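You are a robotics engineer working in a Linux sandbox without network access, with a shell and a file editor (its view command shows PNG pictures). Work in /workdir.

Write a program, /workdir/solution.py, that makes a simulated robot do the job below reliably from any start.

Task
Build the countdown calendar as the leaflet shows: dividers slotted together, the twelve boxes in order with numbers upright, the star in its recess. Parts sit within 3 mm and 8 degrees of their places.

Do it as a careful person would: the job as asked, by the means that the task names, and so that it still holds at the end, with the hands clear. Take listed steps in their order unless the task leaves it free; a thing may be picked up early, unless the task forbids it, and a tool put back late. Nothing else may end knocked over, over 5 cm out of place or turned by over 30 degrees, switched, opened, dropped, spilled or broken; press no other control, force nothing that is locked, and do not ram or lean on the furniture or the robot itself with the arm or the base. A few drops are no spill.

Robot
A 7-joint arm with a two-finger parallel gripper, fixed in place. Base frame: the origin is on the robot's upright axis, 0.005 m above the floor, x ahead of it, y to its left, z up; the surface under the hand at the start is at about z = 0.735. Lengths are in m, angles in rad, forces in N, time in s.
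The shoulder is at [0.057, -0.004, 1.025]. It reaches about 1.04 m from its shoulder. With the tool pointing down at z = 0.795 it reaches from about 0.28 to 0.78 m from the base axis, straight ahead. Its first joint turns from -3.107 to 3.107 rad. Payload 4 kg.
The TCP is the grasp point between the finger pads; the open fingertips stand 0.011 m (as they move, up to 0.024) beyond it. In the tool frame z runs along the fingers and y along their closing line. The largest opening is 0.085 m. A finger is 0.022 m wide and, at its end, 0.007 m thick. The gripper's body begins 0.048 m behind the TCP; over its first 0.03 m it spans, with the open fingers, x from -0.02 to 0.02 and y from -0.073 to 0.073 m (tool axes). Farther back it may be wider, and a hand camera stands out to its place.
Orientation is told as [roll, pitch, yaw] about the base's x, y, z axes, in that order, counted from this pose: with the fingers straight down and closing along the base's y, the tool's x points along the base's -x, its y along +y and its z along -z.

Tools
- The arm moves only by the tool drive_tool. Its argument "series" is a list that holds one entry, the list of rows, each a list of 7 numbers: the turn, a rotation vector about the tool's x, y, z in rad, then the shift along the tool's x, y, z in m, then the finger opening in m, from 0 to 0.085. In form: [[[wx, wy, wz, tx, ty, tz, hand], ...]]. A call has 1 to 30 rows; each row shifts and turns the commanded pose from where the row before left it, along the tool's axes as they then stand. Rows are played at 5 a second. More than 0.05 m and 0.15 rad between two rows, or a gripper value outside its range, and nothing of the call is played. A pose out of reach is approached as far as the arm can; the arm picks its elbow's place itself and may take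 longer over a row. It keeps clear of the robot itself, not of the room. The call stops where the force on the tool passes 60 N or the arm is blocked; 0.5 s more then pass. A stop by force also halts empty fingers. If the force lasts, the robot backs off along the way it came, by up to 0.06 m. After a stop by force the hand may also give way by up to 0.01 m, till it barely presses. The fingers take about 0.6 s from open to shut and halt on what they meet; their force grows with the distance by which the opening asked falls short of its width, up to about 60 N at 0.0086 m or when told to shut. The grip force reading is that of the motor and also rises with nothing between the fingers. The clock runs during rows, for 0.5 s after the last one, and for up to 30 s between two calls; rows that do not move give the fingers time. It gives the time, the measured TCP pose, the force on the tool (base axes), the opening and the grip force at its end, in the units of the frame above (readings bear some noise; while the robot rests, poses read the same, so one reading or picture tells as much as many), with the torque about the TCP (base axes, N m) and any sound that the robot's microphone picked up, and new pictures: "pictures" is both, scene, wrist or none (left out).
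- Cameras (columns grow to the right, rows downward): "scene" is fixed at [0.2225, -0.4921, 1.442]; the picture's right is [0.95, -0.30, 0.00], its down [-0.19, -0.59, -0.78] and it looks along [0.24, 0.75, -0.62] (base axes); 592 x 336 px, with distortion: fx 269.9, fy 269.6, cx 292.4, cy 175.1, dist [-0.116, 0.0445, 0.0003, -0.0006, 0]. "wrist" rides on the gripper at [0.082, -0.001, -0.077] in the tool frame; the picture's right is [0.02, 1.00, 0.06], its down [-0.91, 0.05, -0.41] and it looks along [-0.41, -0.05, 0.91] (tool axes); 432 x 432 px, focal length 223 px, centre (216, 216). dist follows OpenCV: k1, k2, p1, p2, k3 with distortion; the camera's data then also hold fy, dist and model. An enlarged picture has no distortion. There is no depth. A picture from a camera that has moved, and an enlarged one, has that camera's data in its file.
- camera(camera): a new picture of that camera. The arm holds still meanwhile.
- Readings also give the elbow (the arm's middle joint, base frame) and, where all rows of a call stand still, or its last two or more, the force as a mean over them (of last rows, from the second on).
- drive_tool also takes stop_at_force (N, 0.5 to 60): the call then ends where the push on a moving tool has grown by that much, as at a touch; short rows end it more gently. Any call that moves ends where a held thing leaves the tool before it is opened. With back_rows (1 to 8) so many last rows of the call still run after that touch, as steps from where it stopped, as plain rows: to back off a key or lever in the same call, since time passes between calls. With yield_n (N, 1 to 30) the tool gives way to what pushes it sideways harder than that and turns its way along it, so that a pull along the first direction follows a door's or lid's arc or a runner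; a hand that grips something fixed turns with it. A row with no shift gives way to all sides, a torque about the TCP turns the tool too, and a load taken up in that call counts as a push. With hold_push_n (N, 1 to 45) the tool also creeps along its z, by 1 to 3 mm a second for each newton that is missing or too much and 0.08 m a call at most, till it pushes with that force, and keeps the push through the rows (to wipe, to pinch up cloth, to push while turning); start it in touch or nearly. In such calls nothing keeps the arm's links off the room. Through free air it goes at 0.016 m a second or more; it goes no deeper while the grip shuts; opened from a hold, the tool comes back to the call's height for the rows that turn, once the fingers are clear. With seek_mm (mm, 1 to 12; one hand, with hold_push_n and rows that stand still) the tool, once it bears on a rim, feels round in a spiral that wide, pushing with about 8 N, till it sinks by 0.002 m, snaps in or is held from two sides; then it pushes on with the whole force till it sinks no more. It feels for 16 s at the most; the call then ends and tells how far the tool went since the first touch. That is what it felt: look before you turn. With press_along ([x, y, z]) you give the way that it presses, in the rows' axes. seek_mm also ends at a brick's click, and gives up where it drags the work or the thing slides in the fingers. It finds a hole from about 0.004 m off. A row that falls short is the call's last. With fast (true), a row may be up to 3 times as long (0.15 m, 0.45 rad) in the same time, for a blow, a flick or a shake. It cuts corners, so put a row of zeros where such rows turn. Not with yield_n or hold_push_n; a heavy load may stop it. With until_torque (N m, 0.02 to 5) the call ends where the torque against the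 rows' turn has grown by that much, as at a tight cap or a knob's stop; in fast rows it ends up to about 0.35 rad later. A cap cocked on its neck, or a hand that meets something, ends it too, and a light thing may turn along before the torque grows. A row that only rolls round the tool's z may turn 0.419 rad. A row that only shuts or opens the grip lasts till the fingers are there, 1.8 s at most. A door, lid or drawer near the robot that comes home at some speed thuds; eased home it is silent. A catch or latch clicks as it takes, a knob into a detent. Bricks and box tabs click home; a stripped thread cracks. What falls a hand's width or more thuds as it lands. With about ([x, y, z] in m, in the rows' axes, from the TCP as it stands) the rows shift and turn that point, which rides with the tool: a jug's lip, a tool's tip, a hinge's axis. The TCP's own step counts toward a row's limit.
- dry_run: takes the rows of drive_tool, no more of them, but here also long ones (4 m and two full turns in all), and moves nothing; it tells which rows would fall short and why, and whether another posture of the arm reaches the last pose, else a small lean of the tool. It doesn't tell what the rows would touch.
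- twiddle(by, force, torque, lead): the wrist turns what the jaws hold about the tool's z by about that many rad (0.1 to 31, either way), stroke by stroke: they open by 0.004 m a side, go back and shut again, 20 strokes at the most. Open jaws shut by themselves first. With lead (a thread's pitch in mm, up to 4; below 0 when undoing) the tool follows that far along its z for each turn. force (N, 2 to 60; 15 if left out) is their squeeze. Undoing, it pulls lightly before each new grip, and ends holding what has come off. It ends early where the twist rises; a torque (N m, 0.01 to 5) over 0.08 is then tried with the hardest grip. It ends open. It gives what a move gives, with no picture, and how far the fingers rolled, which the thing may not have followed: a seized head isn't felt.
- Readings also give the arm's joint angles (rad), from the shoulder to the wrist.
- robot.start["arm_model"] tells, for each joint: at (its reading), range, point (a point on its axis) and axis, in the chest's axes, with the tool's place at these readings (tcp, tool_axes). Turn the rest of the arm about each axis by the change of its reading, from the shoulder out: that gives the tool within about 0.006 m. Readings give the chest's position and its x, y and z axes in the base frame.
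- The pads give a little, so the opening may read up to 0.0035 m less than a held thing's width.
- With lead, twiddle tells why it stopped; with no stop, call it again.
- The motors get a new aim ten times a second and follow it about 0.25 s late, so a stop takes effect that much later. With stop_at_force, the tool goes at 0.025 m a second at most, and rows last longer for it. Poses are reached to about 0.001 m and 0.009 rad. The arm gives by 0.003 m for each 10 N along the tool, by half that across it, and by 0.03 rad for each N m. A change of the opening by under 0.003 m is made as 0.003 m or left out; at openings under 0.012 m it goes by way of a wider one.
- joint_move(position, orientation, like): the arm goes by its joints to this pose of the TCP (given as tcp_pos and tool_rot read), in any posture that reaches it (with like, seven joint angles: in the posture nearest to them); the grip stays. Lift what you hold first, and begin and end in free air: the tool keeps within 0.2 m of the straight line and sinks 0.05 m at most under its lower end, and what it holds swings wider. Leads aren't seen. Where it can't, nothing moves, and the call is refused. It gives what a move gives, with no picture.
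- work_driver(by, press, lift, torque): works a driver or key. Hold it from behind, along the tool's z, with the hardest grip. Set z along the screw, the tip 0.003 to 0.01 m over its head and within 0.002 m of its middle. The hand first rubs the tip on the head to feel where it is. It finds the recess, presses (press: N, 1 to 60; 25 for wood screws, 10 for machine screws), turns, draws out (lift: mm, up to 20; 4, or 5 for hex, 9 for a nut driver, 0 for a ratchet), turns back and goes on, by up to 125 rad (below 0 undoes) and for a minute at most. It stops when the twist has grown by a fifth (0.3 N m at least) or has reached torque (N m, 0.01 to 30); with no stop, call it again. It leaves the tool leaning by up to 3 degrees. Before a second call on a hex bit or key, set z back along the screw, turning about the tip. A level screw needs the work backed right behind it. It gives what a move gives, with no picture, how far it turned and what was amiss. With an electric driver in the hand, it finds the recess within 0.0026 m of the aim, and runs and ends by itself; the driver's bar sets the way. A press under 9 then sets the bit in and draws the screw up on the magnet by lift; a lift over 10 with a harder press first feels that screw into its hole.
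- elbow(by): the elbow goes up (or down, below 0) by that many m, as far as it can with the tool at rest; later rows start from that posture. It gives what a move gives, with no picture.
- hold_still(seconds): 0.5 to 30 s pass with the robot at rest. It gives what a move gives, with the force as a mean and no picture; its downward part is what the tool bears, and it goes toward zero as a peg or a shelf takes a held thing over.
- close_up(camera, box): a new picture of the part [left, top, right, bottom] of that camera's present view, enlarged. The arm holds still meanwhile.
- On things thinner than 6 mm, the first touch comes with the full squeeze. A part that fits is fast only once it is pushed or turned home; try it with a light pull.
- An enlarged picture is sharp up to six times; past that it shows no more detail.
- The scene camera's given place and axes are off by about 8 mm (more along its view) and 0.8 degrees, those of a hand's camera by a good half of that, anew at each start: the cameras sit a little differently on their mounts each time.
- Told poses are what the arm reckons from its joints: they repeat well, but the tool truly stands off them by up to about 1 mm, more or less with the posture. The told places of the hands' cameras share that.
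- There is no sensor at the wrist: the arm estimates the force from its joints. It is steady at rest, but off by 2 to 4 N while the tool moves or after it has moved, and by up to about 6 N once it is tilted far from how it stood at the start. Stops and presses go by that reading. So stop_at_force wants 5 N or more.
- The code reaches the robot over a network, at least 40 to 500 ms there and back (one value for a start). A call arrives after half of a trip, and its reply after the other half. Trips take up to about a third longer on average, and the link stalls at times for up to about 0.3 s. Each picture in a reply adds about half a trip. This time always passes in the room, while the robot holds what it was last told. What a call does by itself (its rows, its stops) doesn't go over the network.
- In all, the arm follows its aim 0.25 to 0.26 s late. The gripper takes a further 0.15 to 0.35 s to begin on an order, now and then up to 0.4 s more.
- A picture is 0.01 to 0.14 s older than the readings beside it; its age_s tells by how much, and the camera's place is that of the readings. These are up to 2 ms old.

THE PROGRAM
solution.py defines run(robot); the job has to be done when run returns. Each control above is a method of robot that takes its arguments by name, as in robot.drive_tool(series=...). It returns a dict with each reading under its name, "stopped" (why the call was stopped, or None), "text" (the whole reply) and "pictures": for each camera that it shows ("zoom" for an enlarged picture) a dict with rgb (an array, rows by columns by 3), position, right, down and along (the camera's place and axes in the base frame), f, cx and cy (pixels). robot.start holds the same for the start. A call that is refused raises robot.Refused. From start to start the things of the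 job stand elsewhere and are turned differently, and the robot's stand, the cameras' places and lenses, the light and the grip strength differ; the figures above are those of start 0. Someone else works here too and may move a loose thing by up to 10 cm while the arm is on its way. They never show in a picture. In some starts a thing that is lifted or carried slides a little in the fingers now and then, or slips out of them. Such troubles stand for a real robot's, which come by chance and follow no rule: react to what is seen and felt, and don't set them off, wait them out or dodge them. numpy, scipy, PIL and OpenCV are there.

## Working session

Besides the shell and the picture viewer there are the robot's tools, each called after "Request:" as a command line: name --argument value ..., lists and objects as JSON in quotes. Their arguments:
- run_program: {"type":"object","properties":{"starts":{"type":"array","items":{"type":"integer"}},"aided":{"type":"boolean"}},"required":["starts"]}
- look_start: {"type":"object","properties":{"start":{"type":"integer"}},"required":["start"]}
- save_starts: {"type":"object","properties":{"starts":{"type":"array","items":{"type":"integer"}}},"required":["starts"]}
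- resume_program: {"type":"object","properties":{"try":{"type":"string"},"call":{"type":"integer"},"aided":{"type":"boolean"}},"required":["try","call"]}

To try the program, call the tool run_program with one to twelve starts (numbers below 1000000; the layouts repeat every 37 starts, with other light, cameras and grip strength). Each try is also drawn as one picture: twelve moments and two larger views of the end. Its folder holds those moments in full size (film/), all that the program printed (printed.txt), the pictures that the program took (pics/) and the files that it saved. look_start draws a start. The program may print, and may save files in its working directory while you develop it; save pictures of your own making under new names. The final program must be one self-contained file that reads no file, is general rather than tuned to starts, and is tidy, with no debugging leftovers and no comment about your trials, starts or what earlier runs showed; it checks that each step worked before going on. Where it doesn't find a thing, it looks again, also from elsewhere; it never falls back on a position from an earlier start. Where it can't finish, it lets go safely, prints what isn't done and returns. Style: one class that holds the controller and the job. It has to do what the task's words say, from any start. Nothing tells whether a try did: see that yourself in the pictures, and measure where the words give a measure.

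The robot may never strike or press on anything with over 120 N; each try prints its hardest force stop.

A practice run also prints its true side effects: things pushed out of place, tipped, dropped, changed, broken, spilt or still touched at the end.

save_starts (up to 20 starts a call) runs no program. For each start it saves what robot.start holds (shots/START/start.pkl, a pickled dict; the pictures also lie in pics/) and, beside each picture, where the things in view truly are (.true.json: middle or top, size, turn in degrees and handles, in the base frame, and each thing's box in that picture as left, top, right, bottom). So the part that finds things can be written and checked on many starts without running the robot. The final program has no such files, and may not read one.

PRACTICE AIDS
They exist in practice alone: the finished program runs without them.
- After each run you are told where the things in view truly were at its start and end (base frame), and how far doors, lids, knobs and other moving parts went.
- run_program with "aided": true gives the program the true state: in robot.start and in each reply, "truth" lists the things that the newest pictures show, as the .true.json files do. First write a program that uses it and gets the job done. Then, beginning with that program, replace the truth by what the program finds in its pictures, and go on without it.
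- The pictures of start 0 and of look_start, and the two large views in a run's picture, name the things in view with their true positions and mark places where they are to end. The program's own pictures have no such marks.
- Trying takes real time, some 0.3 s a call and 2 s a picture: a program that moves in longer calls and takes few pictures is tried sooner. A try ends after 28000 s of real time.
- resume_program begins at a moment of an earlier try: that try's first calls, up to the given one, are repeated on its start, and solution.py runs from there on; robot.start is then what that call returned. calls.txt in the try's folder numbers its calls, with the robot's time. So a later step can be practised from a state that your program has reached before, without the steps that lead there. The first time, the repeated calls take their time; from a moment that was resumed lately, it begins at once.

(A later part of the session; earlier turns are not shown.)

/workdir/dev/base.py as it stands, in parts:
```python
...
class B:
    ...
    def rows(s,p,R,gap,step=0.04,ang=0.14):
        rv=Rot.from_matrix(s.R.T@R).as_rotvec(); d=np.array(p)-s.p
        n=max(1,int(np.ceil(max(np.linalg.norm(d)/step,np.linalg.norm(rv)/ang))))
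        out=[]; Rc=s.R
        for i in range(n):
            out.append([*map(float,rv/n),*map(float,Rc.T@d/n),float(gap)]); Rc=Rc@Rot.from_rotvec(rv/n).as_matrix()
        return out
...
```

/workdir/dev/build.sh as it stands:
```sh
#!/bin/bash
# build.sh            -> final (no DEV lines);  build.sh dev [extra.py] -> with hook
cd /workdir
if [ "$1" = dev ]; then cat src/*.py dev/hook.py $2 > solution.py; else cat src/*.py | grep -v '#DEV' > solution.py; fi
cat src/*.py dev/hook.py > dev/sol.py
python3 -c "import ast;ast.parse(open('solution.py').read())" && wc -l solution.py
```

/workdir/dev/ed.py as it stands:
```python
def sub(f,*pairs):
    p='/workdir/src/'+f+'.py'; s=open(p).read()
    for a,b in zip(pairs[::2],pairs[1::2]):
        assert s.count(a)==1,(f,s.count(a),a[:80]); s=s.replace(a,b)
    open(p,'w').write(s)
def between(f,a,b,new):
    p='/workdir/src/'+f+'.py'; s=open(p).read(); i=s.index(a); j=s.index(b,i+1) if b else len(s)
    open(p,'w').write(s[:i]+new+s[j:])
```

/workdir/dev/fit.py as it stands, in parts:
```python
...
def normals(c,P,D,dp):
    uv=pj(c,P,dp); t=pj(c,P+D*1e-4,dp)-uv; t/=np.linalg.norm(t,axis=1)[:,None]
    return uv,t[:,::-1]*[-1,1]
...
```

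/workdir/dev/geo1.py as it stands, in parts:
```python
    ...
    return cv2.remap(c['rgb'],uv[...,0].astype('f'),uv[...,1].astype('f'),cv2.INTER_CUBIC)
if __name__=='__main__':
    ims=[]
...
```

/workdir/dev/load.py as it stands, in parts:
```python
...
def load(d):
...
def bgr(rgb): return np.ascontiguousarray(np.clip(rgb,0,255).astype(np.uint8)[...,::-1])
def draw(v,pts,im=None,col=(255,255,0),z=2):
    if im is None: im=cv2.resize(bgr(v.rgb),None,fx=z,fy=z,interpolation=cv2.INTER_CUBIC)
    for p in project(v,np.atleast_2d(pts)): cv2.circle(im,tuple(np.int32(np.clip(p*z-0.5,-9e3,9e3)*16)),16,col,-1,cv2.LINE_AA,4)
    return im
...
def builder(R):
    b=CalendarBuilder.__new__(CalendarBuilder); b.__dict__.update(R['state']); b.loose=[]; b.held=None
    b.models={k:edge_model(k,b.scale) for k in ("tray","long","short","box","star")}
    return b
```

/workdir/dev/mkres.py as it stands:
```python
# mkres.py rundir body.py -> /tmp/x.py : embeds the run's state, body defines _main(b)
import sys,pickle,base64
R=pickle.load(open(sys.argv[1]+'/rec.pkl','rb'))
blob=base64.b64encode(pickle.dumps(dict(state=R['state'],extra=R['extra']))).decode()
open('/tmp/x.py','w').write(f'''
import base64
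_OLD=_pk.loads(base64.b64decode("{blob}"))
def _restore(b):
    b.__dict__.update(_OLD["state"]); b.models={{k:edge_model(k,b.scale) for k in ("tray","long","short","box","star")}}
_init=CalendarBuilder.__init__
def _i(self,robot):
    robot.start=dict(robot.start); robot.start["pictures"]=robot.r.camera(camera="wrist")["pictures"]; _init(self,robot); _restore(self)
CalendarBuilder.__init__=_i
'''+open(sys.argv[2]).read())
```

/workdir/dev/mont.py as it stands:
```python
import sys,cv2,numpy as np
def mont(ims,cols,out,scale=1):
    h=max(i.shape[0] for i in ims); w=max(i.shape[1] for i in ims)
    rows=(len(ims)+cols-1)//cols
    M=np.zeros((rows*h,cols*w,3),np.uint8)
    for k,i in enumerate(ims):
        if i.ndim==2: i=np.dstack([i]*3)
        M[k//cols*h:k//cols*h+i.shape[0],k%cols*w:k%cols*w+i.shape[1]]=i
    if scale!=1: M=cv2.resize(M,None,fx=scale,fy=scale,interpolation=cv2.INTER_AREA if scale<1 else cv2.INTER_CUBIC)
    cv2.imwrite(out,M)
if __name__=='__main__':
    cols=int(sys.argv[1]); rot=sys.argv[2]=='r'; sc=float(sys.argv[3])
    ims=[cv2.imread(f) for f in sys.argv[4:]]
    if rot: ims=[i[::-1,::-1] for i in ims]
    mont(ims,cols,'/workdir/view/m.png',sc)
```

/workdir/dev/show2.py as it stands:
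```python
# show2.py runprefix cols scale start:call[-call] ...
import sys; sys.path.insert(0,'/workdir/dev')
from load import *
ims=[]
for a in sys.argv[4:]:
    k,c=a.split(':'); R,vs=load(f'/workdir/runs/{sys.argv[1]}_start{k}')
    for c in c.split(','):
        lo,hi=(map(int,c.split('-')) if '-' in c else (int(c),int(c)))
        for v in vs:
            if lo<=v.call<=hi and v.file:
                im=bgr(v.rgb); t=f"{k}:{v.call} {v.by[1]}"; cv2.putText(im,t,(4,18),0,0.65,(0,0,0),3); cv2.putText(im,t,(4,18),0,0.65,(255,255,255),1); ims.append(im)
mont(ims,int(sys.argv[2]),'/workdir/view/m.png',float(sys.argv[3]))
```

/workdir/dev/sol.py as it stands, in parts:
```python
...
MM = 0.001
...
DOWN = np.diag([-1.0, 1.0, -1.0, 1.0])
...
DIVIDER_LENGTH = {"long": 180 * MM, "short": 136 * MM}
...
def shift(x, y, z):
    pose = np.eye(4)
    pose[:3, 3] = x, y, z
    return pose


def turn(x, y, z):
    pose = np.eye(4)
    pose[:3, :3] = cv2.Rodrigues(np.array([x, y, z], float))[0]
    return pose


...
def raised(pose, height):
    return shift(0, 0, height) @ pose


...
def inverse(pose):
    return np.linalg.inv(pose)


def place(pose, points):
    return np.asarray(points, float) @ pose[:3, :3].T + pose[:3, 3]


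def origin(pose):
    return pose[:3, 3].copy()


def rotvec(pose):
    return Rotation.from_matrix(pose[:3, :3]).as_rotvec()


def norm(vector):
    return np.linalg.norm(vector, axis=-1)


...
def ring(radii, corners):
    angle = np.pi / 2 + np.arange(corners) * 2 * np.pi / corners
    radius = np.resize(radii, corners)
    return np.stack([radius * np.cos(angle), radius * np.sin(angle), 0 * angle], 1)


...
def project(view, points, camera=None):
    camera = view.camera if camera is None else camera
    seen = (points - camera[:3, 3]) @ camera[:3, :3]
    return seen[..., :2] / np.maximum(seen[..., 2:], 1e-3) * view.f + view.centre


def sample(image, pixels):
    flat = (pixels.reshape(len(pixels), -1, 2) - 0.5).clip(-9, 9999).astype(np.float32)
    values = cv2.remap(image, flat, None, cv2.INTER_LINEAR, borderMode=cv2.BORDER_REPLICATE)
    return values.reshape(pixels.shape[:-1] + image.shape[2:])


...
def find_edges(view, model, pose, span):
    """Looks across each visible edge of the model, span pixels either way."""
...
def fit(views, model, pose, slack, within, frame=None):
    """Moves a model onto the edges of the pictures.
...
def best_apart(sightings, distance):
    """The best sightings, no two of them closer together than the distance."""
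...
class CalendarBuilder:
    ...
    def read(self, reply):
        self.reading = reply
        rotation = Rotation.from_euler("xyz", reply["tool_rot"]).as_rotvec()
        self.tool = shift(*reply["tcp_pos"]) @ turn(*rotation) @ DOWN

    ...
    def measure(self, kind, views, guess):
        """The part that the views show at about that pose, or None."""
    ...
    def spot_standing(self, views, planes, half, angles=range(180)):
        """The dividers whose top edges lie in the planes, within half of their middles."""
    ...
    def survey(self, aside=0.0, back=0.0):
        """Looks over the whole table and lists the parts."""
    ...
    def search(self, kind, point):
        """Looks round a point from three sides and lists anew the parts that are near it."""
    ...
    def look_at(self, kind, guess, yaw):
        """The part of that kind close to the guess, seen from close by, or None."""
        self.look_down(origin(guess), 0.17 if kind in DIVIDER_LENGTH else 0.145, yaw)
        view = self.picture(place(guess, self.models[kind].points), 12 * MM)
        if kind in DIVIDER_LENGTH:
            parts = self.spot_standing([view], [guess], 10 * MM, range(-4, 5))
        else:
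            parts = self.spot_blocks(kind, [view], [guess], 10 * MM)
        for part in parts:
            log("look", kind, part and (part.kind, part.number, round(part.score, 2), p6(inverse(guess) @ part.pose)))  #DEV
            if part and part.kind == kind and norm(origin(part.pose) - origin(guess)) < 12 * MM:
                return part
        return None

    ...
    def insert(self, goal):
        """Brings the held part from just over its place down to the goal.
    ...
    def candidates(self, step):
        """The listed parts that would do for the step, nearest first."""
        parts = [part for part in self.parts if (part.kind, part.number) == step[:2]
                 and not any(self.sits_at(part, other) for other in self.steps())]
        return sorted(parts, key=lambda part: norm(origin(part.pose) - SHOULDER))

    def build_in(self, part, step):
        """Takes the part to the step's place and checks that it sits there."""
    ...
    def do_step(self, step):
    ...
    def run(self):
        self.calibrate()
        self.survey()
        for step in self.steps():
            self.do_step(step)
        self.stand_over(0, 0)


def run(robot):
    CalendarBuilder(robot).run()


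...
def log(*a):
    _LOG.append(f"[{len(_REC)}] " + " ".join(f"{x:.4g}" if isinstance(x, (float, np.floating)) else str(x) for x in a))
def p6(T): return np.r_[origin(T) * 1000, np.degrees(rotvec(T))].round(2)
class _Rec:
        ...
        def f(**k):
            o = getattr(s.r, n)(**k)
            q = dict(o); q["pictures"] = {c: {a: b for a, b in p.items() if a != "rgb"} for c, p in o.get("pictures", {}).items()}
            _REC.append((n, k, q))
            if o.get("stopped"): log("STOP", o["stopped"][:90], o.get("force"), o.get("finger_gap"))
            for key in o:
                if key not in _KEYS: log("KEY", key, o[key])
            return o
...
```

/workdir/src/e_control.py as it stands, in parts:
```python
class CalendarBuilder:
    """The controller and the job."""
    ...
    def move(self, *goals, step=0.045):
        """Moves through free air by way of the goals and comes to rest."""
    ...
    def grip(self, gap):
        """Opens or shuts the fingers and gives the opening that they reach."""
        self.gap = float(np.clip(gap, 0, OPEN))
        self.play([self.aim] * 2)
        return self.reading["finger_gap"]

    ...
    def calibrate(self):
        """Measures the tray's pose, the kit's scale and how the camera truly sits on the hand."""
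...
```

```bash
cd /workdir && cat > /tmp/e.py <<'E'
import sys; sys.path.insert(0,'/workdir/dev')
from ed import *
sub('f_find','''            parts = self.spot_standing([view], [guess], 10 * MM, range(-4, 5))
''','''            parts = [self.measure(kind, [view], guess @ shift(0, y * MM, 0)) for y in (0, -3, 3)]
''','''        for part in parts:
            log("look"''','''        for part in best_apart(filter(None, parts), 0):
            log("look"''','if part and part.kind == kind and','if part.kind == kind and')
E
python3 /tmp/e.py; cat > dev/x_drop.py <<'E'

# ---- dev: open the fingers by chance while carrying
_rng=[None]; _P={"long":0.5,"short":0.5,"box":0.5,"star":0.9}; _MAXD=[1]
_travel=CalendarBuilder.travel; _play=CalendarBuilder.play; _arm=[False]; _count={}
def _tr(self,goal,*a,**k):
    if _rng[0] is None: _rng[0]=np.random.default_rng(int(self.robot.start["pictures"]["wrist"]["rgb"].sum()))
    key=self.held and (self.held.kind,_STATE.get("step"))
    _arm[0]=bool(self.held) and _count.get(key,0)<_MAXD[0] and norm(origin(goal)-origin(self.aim))>0.08 and _rng[0].random()<_P[self.held.kind]
    if self.held: _count[key]=_count.get(key,0)+1
    return _travel(self,goal,*a,**k)
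def _pl(self,poses,**o):
    if _arm[0] and self.held:
        _arm[0]=False; r=_rng[0]; n=min(len(poses)-2,26)
        k=int(r.integers(0,n)) if (self.held.kind in("box","star") or r.random()<0.5) else int(r.integers(0,2))
        log("DROP",self.held.kind,self.held.number,k,n); rows=[]
        for i,pose in enumerate(poses[:k+3]):
            step=inverse(self.aim)@pose; row=np.round([*rotvec(step),*origin(step),self.gap+(0.012 if i>=k else 0)],4)
            self.aim=self.aim@shift(*row[3:6])@turn(*row[:3]); rows.append(row.tolist())
        self.robot.drive_tool(series=[rows])
        return _play(self,[self.aim]*3)
    return _play(self,poses,**o)
CalendarBuilder.travel=_tr; CalendarBuilder.play=_pl
_do=CalendarBuilder.do_step
def _ds(self,step,*a):
    _STATE["step"]=_STATE.get("step",0)+1; return _do(self,step,*a)
CalendarBuilder.do_step=_ds
E
cat > /tmp/body.py <<'E'
_STATE["skip"]=True
_print=print
def print(*a): pass
def _main(b):
    b.calibrate(); b.survey(); _STATE["parts0"]=list(b.parts)
    mode=int(b.robot.start["pictures"]["wrist"]["rgb"].sum())%2
    _P.update(dict(long=1,short=1,box=0.8) if mode else dict(long=0,short=0,box=0.75))
    steps=b.steps()
    for step in (steps[:5]+steps[-1:] if mode else steps):
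        if mode:
            try:
                part=[p for p in b.candidates(step) if any(norm(origin(p.pose)-origin(q.pose))<0.008 for q in _STATE["parts0"])][0]
                _STATE["step"]=len(_REC); b.build_in(part,step)
            except (RuntimeError,IndexError) as t:
                log("TROUBLE",t,p6(inverse(b.tray)@b.tool@DOWN)); point=origin(b.tool); b.held=None; b.grip(0.05); b.move(raised(b.aim,0.03)); b.search(step[0],point)
        else:
            try: b.do_step(step)
            except RuntimeError as t: log("GIVEUP",t)
    _print("mode",mode)
E
cat dev/x_drop.py /tmp/body.py > /tmp/x.py; dev/build.sh dev /tmp/x.py
```

```text
1269 solution.py
```

Request:
run_program --starts '[38,39,42,43,44,45]' --aided true

```text
start 38: the program ran to its end; ended at 294 s after 135 calls; force stops 0; side effects: count star was dropped, not set down; picture: runs/017_start38/film.png
truly, at the start (base frame, m): long divider middle [0.265, 0.627, 0.761], turned 133.0 degrees; long divider middle [0.303, 0.638, 0.761], turned 128.0 degrees; short divider middle [0.545, 0.291, 0.761], turned 133.0 degrees; short divider middle [0.576, 0.32, 0.761], turned 133.0 degrees; short divider middle [0.602, 0.376, 0.761], turned 131.0 degrees; green countdown box middle [0.322, 0.296, 0.766], turned 96.0 degrees; white countdown box middle [0.115, 0.701, 0.764], turned -72.0 degrees; gold countdown box middle [0.641, 0.211, 0.766], turned 158.0 degrees; pink countdown box middle [0.193, 0.468, 0.766], turned 163.0 degrees; blue countdown box middle [0.251, 0.544, 0.766], turned -8.0 degrees; red countdown box middle [0.24, 0.396, 0.766], turned 145.0 degrees; teal countdown box middle [0.064, 0.651, 0.764], turned 52.0 degrees; cream countdown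 box middle [0.538, 0.219, 0.766], turned -176.0 degrees; yellow countdown box middle [0.184, 0.561, 0.766], turned -58.0 degrees; purple countdown box middle [0.432, 0.197, 0.766], turned 135.0 degrees; silver countdown box middle [0.439, 0.267, 0.766], turned 27.0 degrees
truly, at the end (base frame, m): long divider middle [0.274, 0.639, 0.754], turned 133.0 degrees; long divider middle [0.297, 0.634, 0.752], turned 133.0 degrees; short divider middle [0.43, 0.402, 0.771], turned 172.0 degrees; short divider middle [0.467, 0.353, 0.776], turned 58.0 degrees; short divider middle [0.612, 0.384, 0.747], turned 132.0 degrees; green countdown box middle [0.322, 0.296, 0.766], turned 96.0 degrees; white countdown box middle [0.115, 0.701, 0.764], turned -72.0 degrees; gold countdown box middle [0.641, 0.212, 0.766], turned 158.0 degrees; pink countdown box middle [0.193, 0.468, 0.766], turned 163.0 degrees; blue countdown box middle [0.251, 0.544, 0.766], turned -8.0 degrees; red countdown box middle [0.24, 0.396, 0.766], turned 145.0 degrees; teal countdown box middle [0.064, 0.651, 0.764], turned 52.0 degrees; cream countdown box middle [0.538, 0.219, 0.766], turned -176.0 degrees; yellow countdown box middle [0.184, 0.561, 0.766], turned -58.0 degrees; purple countdown box middle [0.432, 0.197, 0.766], turned 135.0 degrees; silver countdown box middle [0.44, 0.267, 0.766], turned 27.0 degrees
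mode 1

start 39: the program ran to its end; ended at 226 s after 129 calls; force stops 0; side effects: count short was dropped, not set down; picture: runs/017_start39/film.png
truly, at the start (base frame, m): long divider middle [0.287, 0.594, 0.766], turned 128.0 degrees; long divider middle [0.347, 0.662, 0.766], turned 137.0 degrees; short divider middle [0.61, 0.286, 0.766], turned 136.0 degrees; short divider middle [0.625, 0.317, 0.766], turned 135.0 degrees; short divider middle [0.653, 0.337, 0.766], turned 135.0 degrees; green countdown box middle [0.327, 0.343, 0.772], turned 84.0 degrees; white countdown box middle [0.115, 0.616, 0.772], turned -159.0 degrees; gold countdown box middle [0.436, 0.236, 0.772], turned -162.0 degrees; pink countdown box middle [0.18, 0.493, 0.772], turned -70.0 degrees; blue countdown box middle [0.564, 0.14, 0.772], turned -117.0 degrees; red countdown box middle [0.289, 0.395, 0.772], turned 57.0 degrees; teal countdown box middle [0.086, 0.534, 0.772], turned -148.0 degrees; cream countdown box middle [0.232, 0.438, 0.772], turned 127.0 degrees; yellow countdown box middle [0.387, 0.279, 0.772], turned -52.0 degrees; purple countdown box middle [0.29, 0.48, 0.772], turned 138.0 degrees; silver countdown box middle [0.55, 0.233, 0.772], turned -48.0 degrees
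truly, at the end (base frame, m): long divider middle [0.288, 0.597, 0.766], turned 129.0 degrees; long divider middle [0.347, 0.662, 0.766], turned 137.0 degrees; short divider middle [0.597, 0.319, 0.76], turned 136.0 degrees; short divider middle [0.627, 0.319, 0.765], turned 136.0 degrees; short divider middle [0.653, 0.337, 0.766], turned 135.0 degrees; green countdown box middle [0.327, 0.343, 0.772], turned 84.0 degrees; white countdown box middle [0.115, 0.616, 0.772], turned -159.0 degrees; gold countdown box middle [0.436, 0.236, 0.772], turned -162.0 degrees; pink countdown box middle [0.18, 0.493, 0.772], turned -70.0 degrees; blue countdown box middle [0.564, 0.14, 0.772], turned -117.0 degrees; red countdown box middle [0.289, 0.395, 0.772], turned 57.0 degrees; teal countdown box middle [0.086, 0.534, 0.772], turned -148.0 degrees; cream countdown box middle [0.232, 0.438, 0.772], turned 127.0 degrees; yellow countdown box middle [0.387, 0.279, 0.772], turned -52.0 degrees; purple countdown box middle [0.29, 0.48, 0.772], turned 138.0 degrees; silver countdown box middle [0.55, 0.233, 0.772], turned -48.0 degrees
mode 1

start 42: the program ran to its end; ended at 927 s after 500 calls; force stops 0; side effects: none; picture: runs/017_start42/film.png
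truly, at the start (base frame, m): long divider middle [0.221, 0.568, 0.755], turned 147.0 degrees; long divider middle [0.267, 0.601, 0.755], turned 142.0 degrees; short divider middle [0.529, 0.259, 0.755], turned -43.0 degrees; short divider middle [0.57, 0.302, 0.755], turned 137.0 degrees; short divider middle [0.586, 0.321, 0.755], turned 144.0 degrees; green countdown box middle [0.056, 0.556, 0.76], turned -126.0 degrees; white countdown box middle [0.433, 0.155, 0.76], turned 93.0 degrees; gold countdown box middle [0.168, 0.413, 0.76], turned -34.0 degrees; pink countdown box middle [0.248, 0.469, 0.76], turned 152.0 degrees; blue countdown box middle [0.382, 0.203, 0.76], turned 80.0 degrees; red countdown box middle [0.485, 0.105, 0.76], turned 161.0 degrees; teal countdown box middle [0.117, 0.632, 0.76], turned 16.0 degrees; cream countdown box middle [0.214, 0.361, 0.76], turned 131.0 degrees; yellow countdown box middle [0.133, 0.477, 0.76], turned 138.0 degrees; purple countdown box middle [0.594, 0.151, 0.76], turned -73.0 degrees; silver countdown box middle [0.306, 0.289, 0.76], turned -109.0 degrees
truly, at the end (base frame, m): long divider middle [0.376, 0.407, 0.758], turned 137.0 degrees; long divider middle [0.347, 0.377, 0.758], turned 137.0 degrees; short divider middle [0.331, 0.421, 0.758], turned 47.0 degrees; short divider middle [0.392, 0.364, 0.758], turned -133.0 degrees; short divider middle [0.362, 0.392, 0.758], turned -133.0 degrees; green countdown box middle [0.377, 0.439, 0.781], turned -122.0 degrees; white countdown box middle [0.403, 0.233, 0.759], turned -144.0 degrees; gold countdown box middle [0.406, 0.409, 0.764], turned -43.0 degrees; pink countdown box middle [0.436, 0.38, 0.764], turned -41.0 degrees; blue countdown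 box middle [0.316, 0.435, 0.764], turned -43.0 degrees; red countdown box middle [0.347, 0.406, 0.764], turned -43.0 degrees; teal countdown box middle [0.378, 0.378, 0.764], turned -43.0 degrees; cream countdown box middle [0.279, 0.335, 0.759], turned 43.0 degrees; yellow countdown box middle [0.287, 0.404, 0.764], turned -43.0 degrees; purple countdown box middle [0.318, 0.376, 0.764], turned -43.0 degrees; silver countdown box middle [0.348, 0.348, 0.764], turned -43.0 degrees
mode 0

start 43: the program ran to its end; ended at 790 s after 497 calls; force stops 0; side effects: none; picture: runs/017_start43/film.png
truly, at the start (base frame, m): long divider middle [0.342, 0.626, 0.758], turned 125.0 degrees; long divider middle [0.36, 0.669, 0.758], turned 122.0 degrees; short divider middle [0.582, 0.238, 0.758], turned 125.0 degrees; short divider middle [0.613, 0.245, 0.758], turned 127.0 degrees; short divider middle [0.655, 0.289, 0.758], turned 125.0 degrees; green countdown box middle [0.24, 0.666, 0.764], turned -1.0 degrees; white countdown box middle [0.562, 0.168, 0.764], turned 166.0 degrees; gold countdown box middle [0.428, 0.216, 0.764], turned 147.0 degrees; pink countdown box middle [0.488, 0.28, 0.764], turned 14.0 degrees; blue countdown box middle [0.204, 0.495, 0.764], turned -148.0 degrees; red countdown box middle [0.372, 0.251, 0.764], turned -76.0 degrees; teal countdown box middle [0.482, 0.142, 0.764], turned -53.0 degrees; cream countdown box middle [0.563, 0.025, 0.762], turned -53.0 degrees; yellow countdown box middle [0.282, 0.398, 0.764], turned 28.0 degrees; purple countdown box middle [0.178, 0.634, 0.764], turned 157.0 degrees; silver countdown box middle [0.298, 0.502, 0.764], turned -113.0 degrees
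truly, at the end (base frame, m): long divider middle [0.445, 0.414, 0.762], turned 125.0 degrees; long divider middle [0.408, 0.389, 0.762], turned 125.0 degrees; short divider middle [0.401, 0.438, 0.762], turned -145.0 degrees; short divider middle [0.451, 0.366, 0.762], turned -145.0 degrees; short divider middle [0.427, 0.402, 0.762], turned -145.0 degrees; green countdown box middle [0.426, 0.481, 0.768], turned -55.0 degrees; white countdown box middle [0.45, 0.445, 0.768], turned -55.0 degrees; gold countdown box middle [0.475, 0.409, 0.768], turned -55.0 degrees; pink countdown box middle [0.499, 0.374, 0.768], turned -55.0 degrees; blue countdown box middle [0.389, 0.456, 0.768], turned -55.0 degrees; red countdown box middle [0.415, 0.421, 0.785], turned -55.0 degrees; teal countdown box middle [0.44, 0.384, 0.768], turned -55.0 degrees; cream countdown box middle [0.597, 0.0, 0.757], turned 128.0 degrees; yellow countdown box middle [0.353, 0.431, 0.768], turned -55.0 degrees; purple countdown box middle [0.378, 0.395, 0.768], turned -55.0 degrees; silver countdown box middle [0.403, 0.36, 0.768], turned -55.0 degrees
mode 0

start 44: the program ran to its end; ended at 249 s after 129 calls; force stops 0; side effects: none; picture: runs/017_start44/film.png
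truly, at the start (base frame, m): long divider middle [0.463, 0.489, 0.758], turned 120.0 degrees; long divider middle [0.493, 0.505, 0.758], turned 125.0 degrees; short divider middle [0.672, 0.082, 0.758], turned 120.0 degrees; short divider middle [0.711, 0.104, 0.758], turned 120.0 degrees; short divider middle [0.749, 0.127, 0.758], turned 121.0 degrees; green countdown box middle [0.543, -0.009, 0.764], turned -28.0 degrees; white countdown box middle [0.525, 0.101, 0.764], turned -92.0 degrees; gold countdown box middle [0.415, 0.434, 0.764], turned 65.0 degrees; pink countdown box middle [0.374, 0.272, 0.764], turned 127.0 degrees; blue countdown box middle [0.302, 0.501, 0.764], turned -146.0 degrees; red countdown box middle [0.567, -0.082, 0.764], turned 119.0 degrees; teal countdown box middle [0.264, 0.415, 0.764], turned 150.0 degrees; cream countdown box middle [0.689, -0.054, 0.764], turned -136.0 degrees; yellow countdown box middle [0.54, 0.53, 0.764], turned -60.0 degrees; purple countdown box middle [0.465, 0.097, 0.764], turned 30.0 degrees; silver countdown box middle [0.607, 0.042, 0.764], turned 15.0 degrees
truly, at the end (base frame, m): long divider middle [0.499, 0.393, 0.745], turned 21.0 degrees; long divider middle [0.493, 0.505, 0.758], turned 125.0 degrees; short divider middle [0.612, 0.166, 0.768], turned 154.0 degrees; short divider middle [0.505, 0.266, 0.766], turned -171.0 degrees; short divider middle [0.749, 0.127, 0.758], turned 121.0 degrees; green countdown box middle [0.544, -0.008, 0.764], turned -28.0 degrees; white countdown box middle [0.526, 0.101, 0.764], turned -91.0 degrees; gold countdown box middle [0.416, 0.434, 0.764], turned 65.0 degrees; pink countdown box middle [0.374, 0.272, 0.764], turned 127.0 degrees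; blue countdown box middle [0.302, 0.501, 0.764], turned -146.0 degrees; red countdown box middle [0.567, -0.081, 0.764], turned 119.0 degrees; teal countdown box middle [0.264, 0.415, 0.764], turned 150.0 degrees; cream countdown box middle [0.69, -0.054, 0.764], turned -136.0 degrees; yellow countdown box middle [0.54, 0.53, 0.764], turned -60.0 degrees; purple countdown box middle [0.465, 0.097, 0.764], turned 30.0 degrees; silver countdown box middle [0.607, 0.042, 0.764], turned 15.0 degrees
mode 1

start 45: the program ran to its end; ended at 227 s after 125 calls; force stops 0; side effects: none; picture: runs/017_start45/film.png
truly, at the start (base frame, m): long divider middle [0.362, 0.521, 0.753], turned 117.0 degrees; long divider middle [0.397, 0.559, 0.753], turned 135.0 degrees; short divider middle [0.582, 0.172, 0.753], turned 128.0 degrees; short divider middle [0.619, 0.173, 0.753], turned 126.0 degrees; short divider middle [0.635, 0.208, 0.753], turned 120.0 degrees; green countdown box middle [0.244, 0.353, 0.758], turned 36.0 degrees; white countdown box middle [0.201, 0.444, 0.758], turned 50.0 degrees; gold countdown box middle [0.295, 0.459, 0.758], turned -179.0 degrees; pink countdown box middle [0.478, 0.103, 0.758], turned -98.0 degrees; blue countdown box middle [0.544, 0.111, 0.758], turned -137.0 degrees; red countdown box middle [0.14, 0.493, 0.758], turned -71.0 degrees; teal countdown box middle [0.356, 0.654, 0.756], turned 28.0 degrees; cream countdown box middle [0.669, 0.007, 0.753], turned 50.0 degrees; yellow countdown box middle [0.267, 0.289, 0.758], turned 140.0 degrees; purple countdown box middle [0.513, 0.195, 0.758], turned 147.0 degrees; silver countdown box middle [0.4, 0.142, 0.758], turned -81.0 degrees
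truly, at the end (base frame, m): long divider middle [0.417, 0.374, 0.764], turned 120.0 degrees; long divider middle [0.4, 0.562, 0.753], turned 135.0 degrees; short divider middle [0.585, 0.172, 0.762], turned 127.0 degrees; short divider middle [0.619, 0.173, 0.753], turned 126.0 degrees; short divider middle [0.635, 0.208, 0.753], turned 120.0 degrees; green countdown box middle [0.244, 0.353, 0.758], turned 36.0 degrees; white countdown box middle [0.201, 0.444, 0.758], turned 50.0 degrees; gold countdown box middle [0.295, 0.459, 0.758], turned -179.0 degrees; pink countdown box middle [0.478, 0.103, 0.758], turned -98.0 degrees; blue countdown box middle [0.544, 0.111, 0.758], turned -137.0 degrees; red countdown box middle [0.14, 0.493, 0.758], turned -71.0 degrees; teal countdown box middle [0.356, 0.654, 0.756], turned 28.0 degrees; cream countdown box middle [0.669, 0.007, 0.753], turned 50.0 degrees; yellow countdown box middle [0.267, 0.289, 0.758], turned 140.0 degrees; purple countdown box middle [0.513, 0.195, 0.758], turned 147.0 degrees; silver countdown box middle [0.4, 0.142, 0.758], turned -81.0 degrees
mode 1
```

```bash
cd /workdir
cat > dev/drops.py <<'E'
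import sys,re; sys.path.insert(0,'/workdir/dev')
from load import *
def cases(dirs=None):
    out=[]
    for d in dirs or sorted(glob.glob('/workdir/runs/017_start*'))+['/workdir/runs/014_start'+k for k in ('40','56','58','41','48')]:
        R,vs=load(d); b=builder(R); step=None; n=0
        for l in open(d+'/log.txt'):
            m=re.match(r'\[(\d+)\] (=====|DROP) (\w+) (\d+)',l)
            if m: step=(m[3],int(m[4]))
            m=re.match(r'\[(\d+)\] TROUBLE (.*?) \[(.*)\]',l)
            if m and ('slipped' in m[2] or ('014' in d and n==0)):
                n+=1; c=int(m[1]); p=np.array(m[3].split(),float)
                sv=[v for v in vs if c<v.call<c+12 and 'search' in v.by][:3]
                out.append(SimpleNamespace(d=d,b=b,R=R,vs=vs,call=c,kind=step[0],number=step[1],point=place(b.tray,p[:3]*MM),views=sv,name=f"{d[-2:]}:{c} {step[0]}{step[1] or ''}"))
    return out
def label(im,t):
    cv2.putText(im,t,(4,24),0,0.85,(0,0,0),4); cv2.putText(im,t,(4,24),0,0.85,(255,255,255),2); return im
if __name__=='__main__':
    C=cases(); print(len(C))
    mont([label(bgr(c.views[1].rgb),f"{i} "+c.name) for i,c in enumerate(C)],9,'/workdir/view/m.png',0.5)
E
python3 dev/drops.py
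```

```text
46
```

View /workdir/view/m.png

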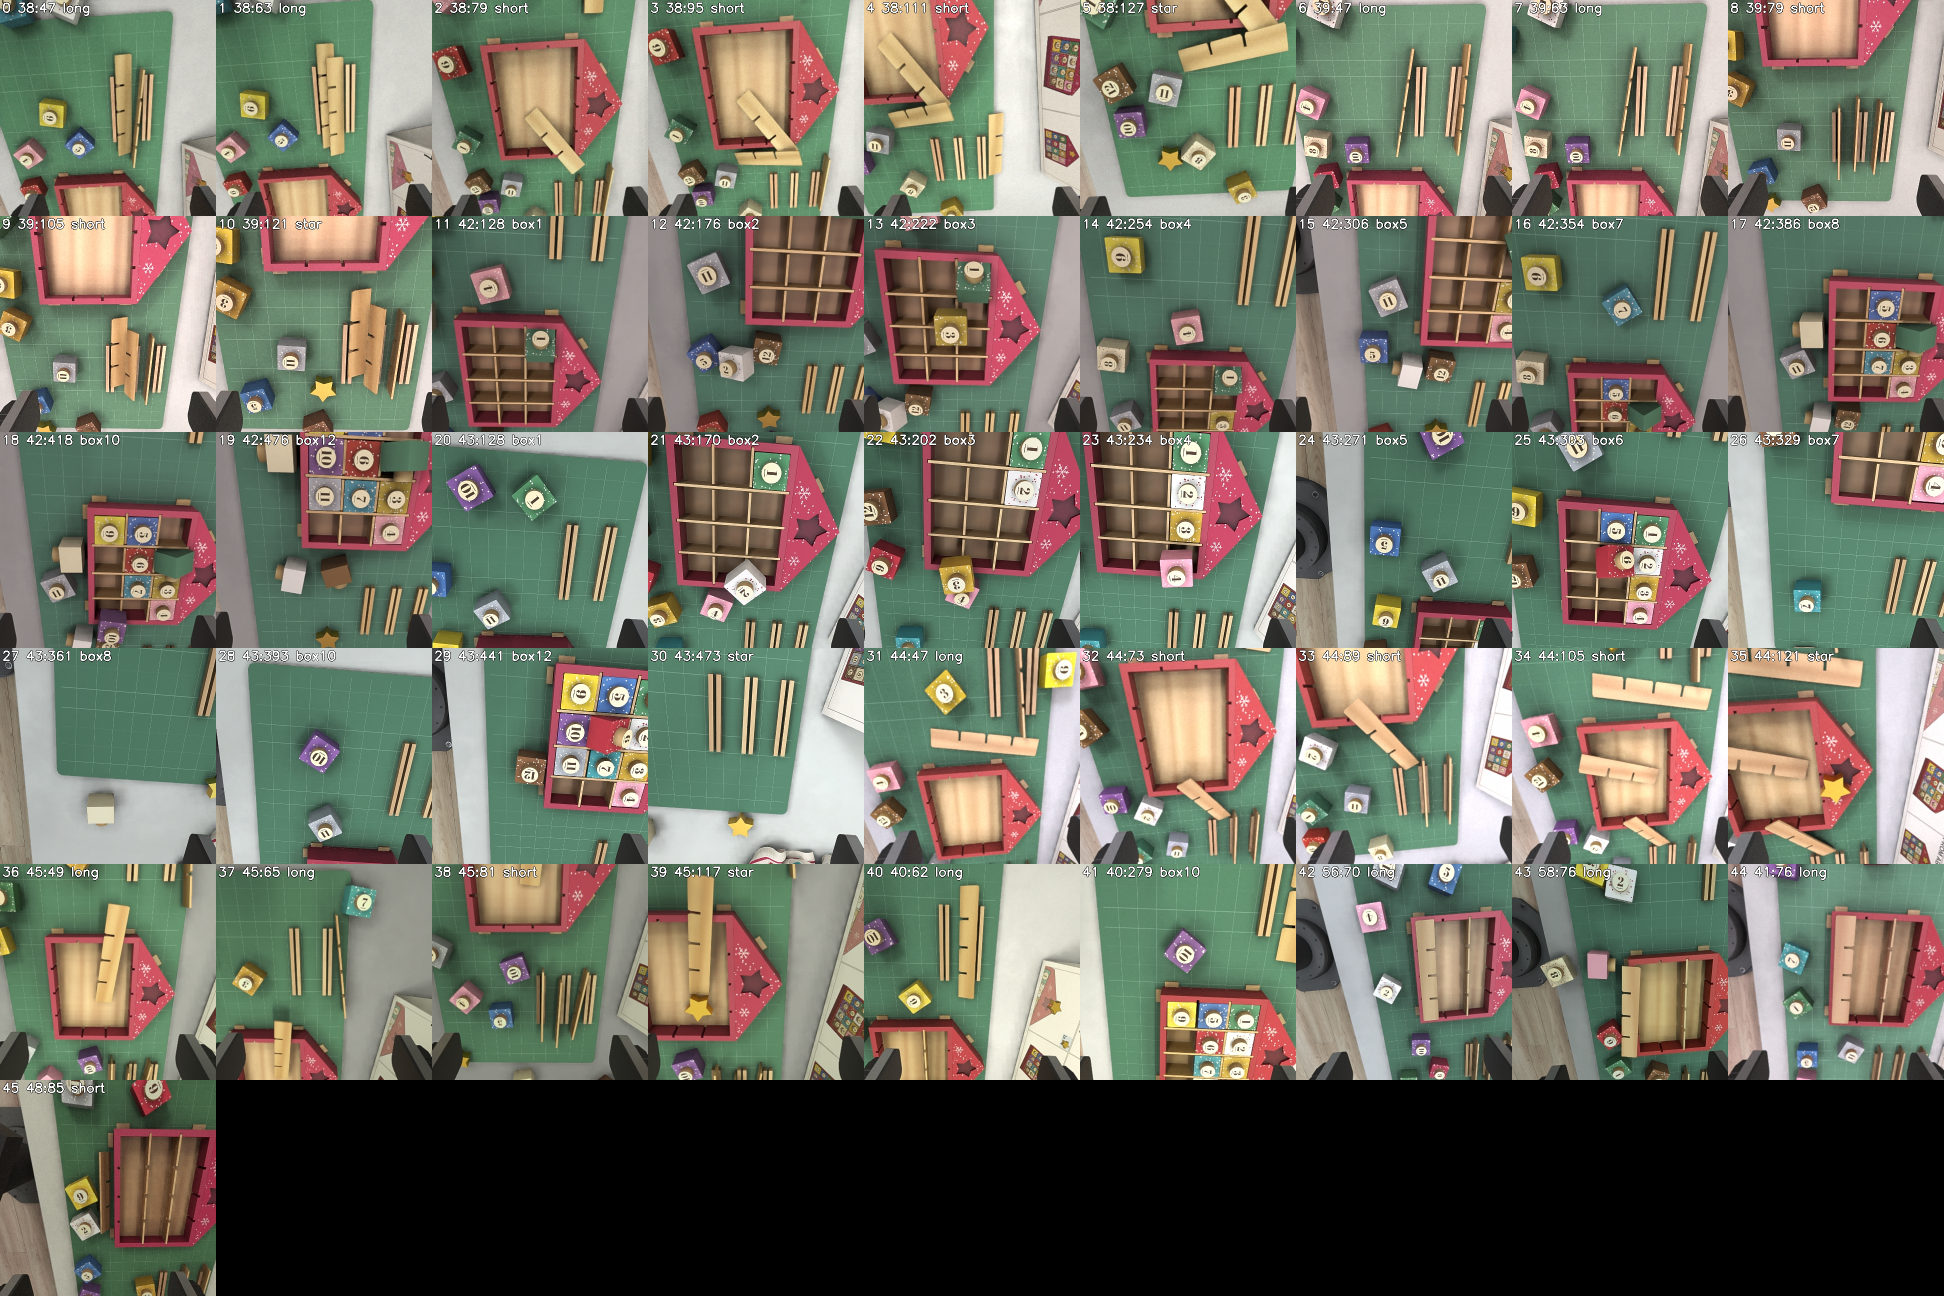

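```bash
cd /workdir && cat > dev/seek.py <<'E'
from sol import *
def subset(model, keep):
    return SimpleNamespace(**{name: values[keep] for name, values in vars(model).items()})

def hue(rgb):
    """Colours with most of their brightness taken out."""
    logs = np.log(rgb + 25)
    return logs - 0.7 * logs.mean(-1, keepdims=True)

def clues(view, colour, blur):
    """For each pixel, how like the colour it is and which way the edges near it run."""
    smooth = cv2.GaussianBlur(view.rgb, (0, 0), 0.8)
    dx, dy = (cv2.Sobel(np.log(smooth + 40), -1, k, 1 - k) / 8 for k in (1, 0))
    xx, xy, yy = (dx * dx).sum(-1), (dx * dy).sum(-1), (dy * dy).sum(-1)
    edges = np.dstack([yy - xx, -2 * xy]) / (xx + yy + P['t'] ** 2)[..., None]
    edges = cv2.GaussianBlur(edges, (0, 0), blur) * max(1, blur / 1.5)
    like = 1 / (1 + (norm(hue(smooth) - colour) / P['c']) ** 4) / (1 + (xx + yy) / P['u'] ** 2)
    return np.dstack([cv2.GaussianBlur(like, (0, 0), blur / 2), np.tanh(edges)]).astype(np.float32)
P=dict(t=0.05,c=0.3,u=0.06,b=0.15)
def rate(views, maps, model, poses):
    """How well the model meets the clues at each of many poses."""
    total, weight = 0.0, 0.0
    for view, image in zip(views, maps):
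        seen = (inverse(view.camera) @ poses).astype(np.float32)
        axes, at = seen[:, :3, :3].transpose(0, 2, 1), seen[:, None, :3, 3]
        points, inside = np.float32(model.points) @ axes + at, np.float32(model.inside) @ axes + at
        along = np.float32(model.along) @ axes
        facing = np.clip(-((np.float32(model.normals) @ axes) * points).sum(-1) / at[..., 2] * 3, 0, 1)
        x, y = np.moveaxis(along[..., :2] * points[..., 2:] - points[..., :2] * along[..., 2:], -1, 0)
        edge, fill = (sample(image, p[..., :2] / p[..., 2:] * view.f + np.float32(view.centre)) for p in (points, inside))
        match = ((x * x - y * y) * edge[..., 1] + 2 * x * y * edge[..., 2]) / (x * x + y * y + 1e-12)
        total += (facing * fill[..., 0] * (P['b'] + match)).sum(1)
        weight += facing.sum(1)
    return total / weight

def seek(views, model, colour, low, high, steep, rng):
    middle = (model.points.min(0) + model.points.max(0)) / 2
    model = subset(model, np.linspace(0, len(model.points) - 1, 56).astype(int))
    model.points = model.points - middle
    model.inside = model.inside - middle
    density = np.mean([view.f / norm(origin(view.camera) - (low + high) / 2) for view in views])
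    centres = rng.uniform(low, high, (30000, 3))
    like = np.min([sample(clues(view, colour, 10 * MM * density), project(view, centres))[:, 0] for view in views], 0)
    poses = np.tile(np.eye(4), (20000, 1, 1))
    poses[:, :3, 3] = rng.choice(centres, len(poses), p=like ** 3 / (like ** 3).sum())
    angles = rng.uniform(-1, 1, (len(poses), 3)) * [np.pi, steep, np.pi]
    poses[:, :3, :3] = Rotation.from_euler("xyz", angles).as_matrix()
    reach = norm(np.cross(model.points[:, None], np.eye(3))).max(0)
    count = 1000
    for step in np.geomspace(5, 0.6, 14) * MM:
        maps = [clues(view, colour, max(0.7, 0.5 * step * density)) for view in views]
        scores = rate(views, maps, model, poses)
        order = np.argsort(-scores)
        cells = np.round(poses[order, :3, 3] / (6 * MM))
        poses = poses[order[np.sort(np.unique(cells, axis=0, return_index=True)[1])][:count]]
        tries = np.repeat(poses[:, None], 8000 // count, 1)
        jolt = rng.normal(0, step * 0.6, (*tries.shape[:2], 6)); jolt[:, 0] = 0
        tries[..., :3, 3] += jolt[..., :3] * [1, 1, 2]
        tries[..., :3, :3] @= Rotation.from_rotvec((jolt[..., 3:] * 1.5 / reach).reshape(-1, 3)).as_matrix().reshape(len(poses), -1, 3, 3)
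        scores = rate(views, maps, model, tries.reshape(-1, 4, 4)).reshape(len(poses), -1)
        poses = tries[np.arange(len(poses)), scores.argmax(1)]
        count = int(count * 0.76)
    scores = scores.max(1)
    return [SimpleNamespace(score=scores[i], pose=poses[i] @ shift(*-middle)) for i in np.argsort(-scores)]
E
cat > dev/t_seek.py <<'E'
import sys,time; sys.path.insert(0,'/workdir/dev')
from drops import *
from seek import *
import seek as S
from multiprocessing import Pool
cv2.setNumThreads(1)
C=cases()
def body(b,kind):
    m=subset(b.models[kind],slice(None))
    if kind in DIVIDER_LENGTH: m=subset(m,abs(m.normals[:,1])>0.9)
    if kind=='box': m=subset(m,m.faces>0)
    m.inside=m.points+np.cross(m.normals,m.along)*(3*MM if kind=='star' else 4*MM)
    return m
def colour(c):
    v=[v for v in c.vs if v.call<c.call-(3 if '014' in c.d else 0) and 'look_at' in v.by and 'take' in v.by][-1]
    b=c.b
    # find the part in that look
    for l in open(c.d+'/log.txt'):
        pass
    q=[r for r in c.R['rec'][v.call:v.call+4] if r[0]=='drive_tool'][2][2]
    T=shift(*q["tcp_pos"]) @ turn(*Rotation.from_euler("xyz", q["tool_rot"]).as_rotvec()) @ DOWN
    if c.kind=='box': pts=place(T,ring(0.016,24)+[0,0,0.0255]); 
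    elif c.kind=='star': pts=place(T,ring(0.005,24)+[0,0,0.0125])
    else: pts=place(T,[[x*MM,0,0.008] for x in range(-12,13)])
    return np.median(hue(sample(v.rgb,project(v,pts))),0)
def one(i):
    c=C[i]; b=c.b; t=time.time(); col=colour(c)
    low=np.r_[c.point[:2]-0.11,b.mat-0.006]; high=np.r_[c.point[:2]+0.11,b.mat+0.07]
    r=seek(c.views,body(b,c.kind),col,low,high,0.5 if c.kind in DIVIDER_LENGTH else 0.8,np.random.default_rng(0))
    t1=time.time()-t
    F=[fit(c.views,b.models[c.kind],s.pose,[0.002]*3+[0.1,0.05,0.05],2.5*MM) for s in r[:6]]
    j=int(np.argmax([f.score*s.score for f,s in zip(F,r)])); f=F[j]
    v=c.views[1]; e=find_edges(v,b.models[c.kind],f.pose,3)
    im=draw(v,place(f.pose,b.models[c.kind].points[e.sought if e else slice(None)]),z=2)
    p=project(v,place(f.pose,[0,0,-0.015]))*2; h=250 if c.kind in DIVIDER_LENGTH else 130
    im=cv2.resize(cv2.getRectSubPix(im,(2*h,2*h),tuple(map(float,np.clip(p,h,864-h)))),(300,300),interpolation=cv2.INTER_AREA)
    return label(im,f"{i} {c.kind[0]}{c.number or ''} {r[j].score:.2f} {f.score:.2f}"),f"{i} {c.name} {t1:.1f}s {j} "+" ".join(f"{s.score:.2f}/{f.score:.2f}" for f,s in zip(F,r))
if __name__=='__main__':
    idx=[int(a) for a in sys.argv[1:]] or [i for i in range(len(C)) if i not in (6,7,8,14,15,16,20,24,26,28,37,38,41)]
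    with Pool(os.cpu_count()) as p: out=p.map(one,idx,1)
    mont([o[0] for o in out],7,'/workdir/view/m.png',0.9); print(out[0][1])
E
nproc; time OMP_NUM_THREADS=1 python3 dev/t_seek.py
```

```text
2
0 38:47 long 4.0s 0 0.58/0.53 0.52/0.48 0.49/0.48 0.49/0.45 0.49/0.48 0.47/0.40
real	1m9.185s
user	2m3.560s
sys	0m6.558s
```

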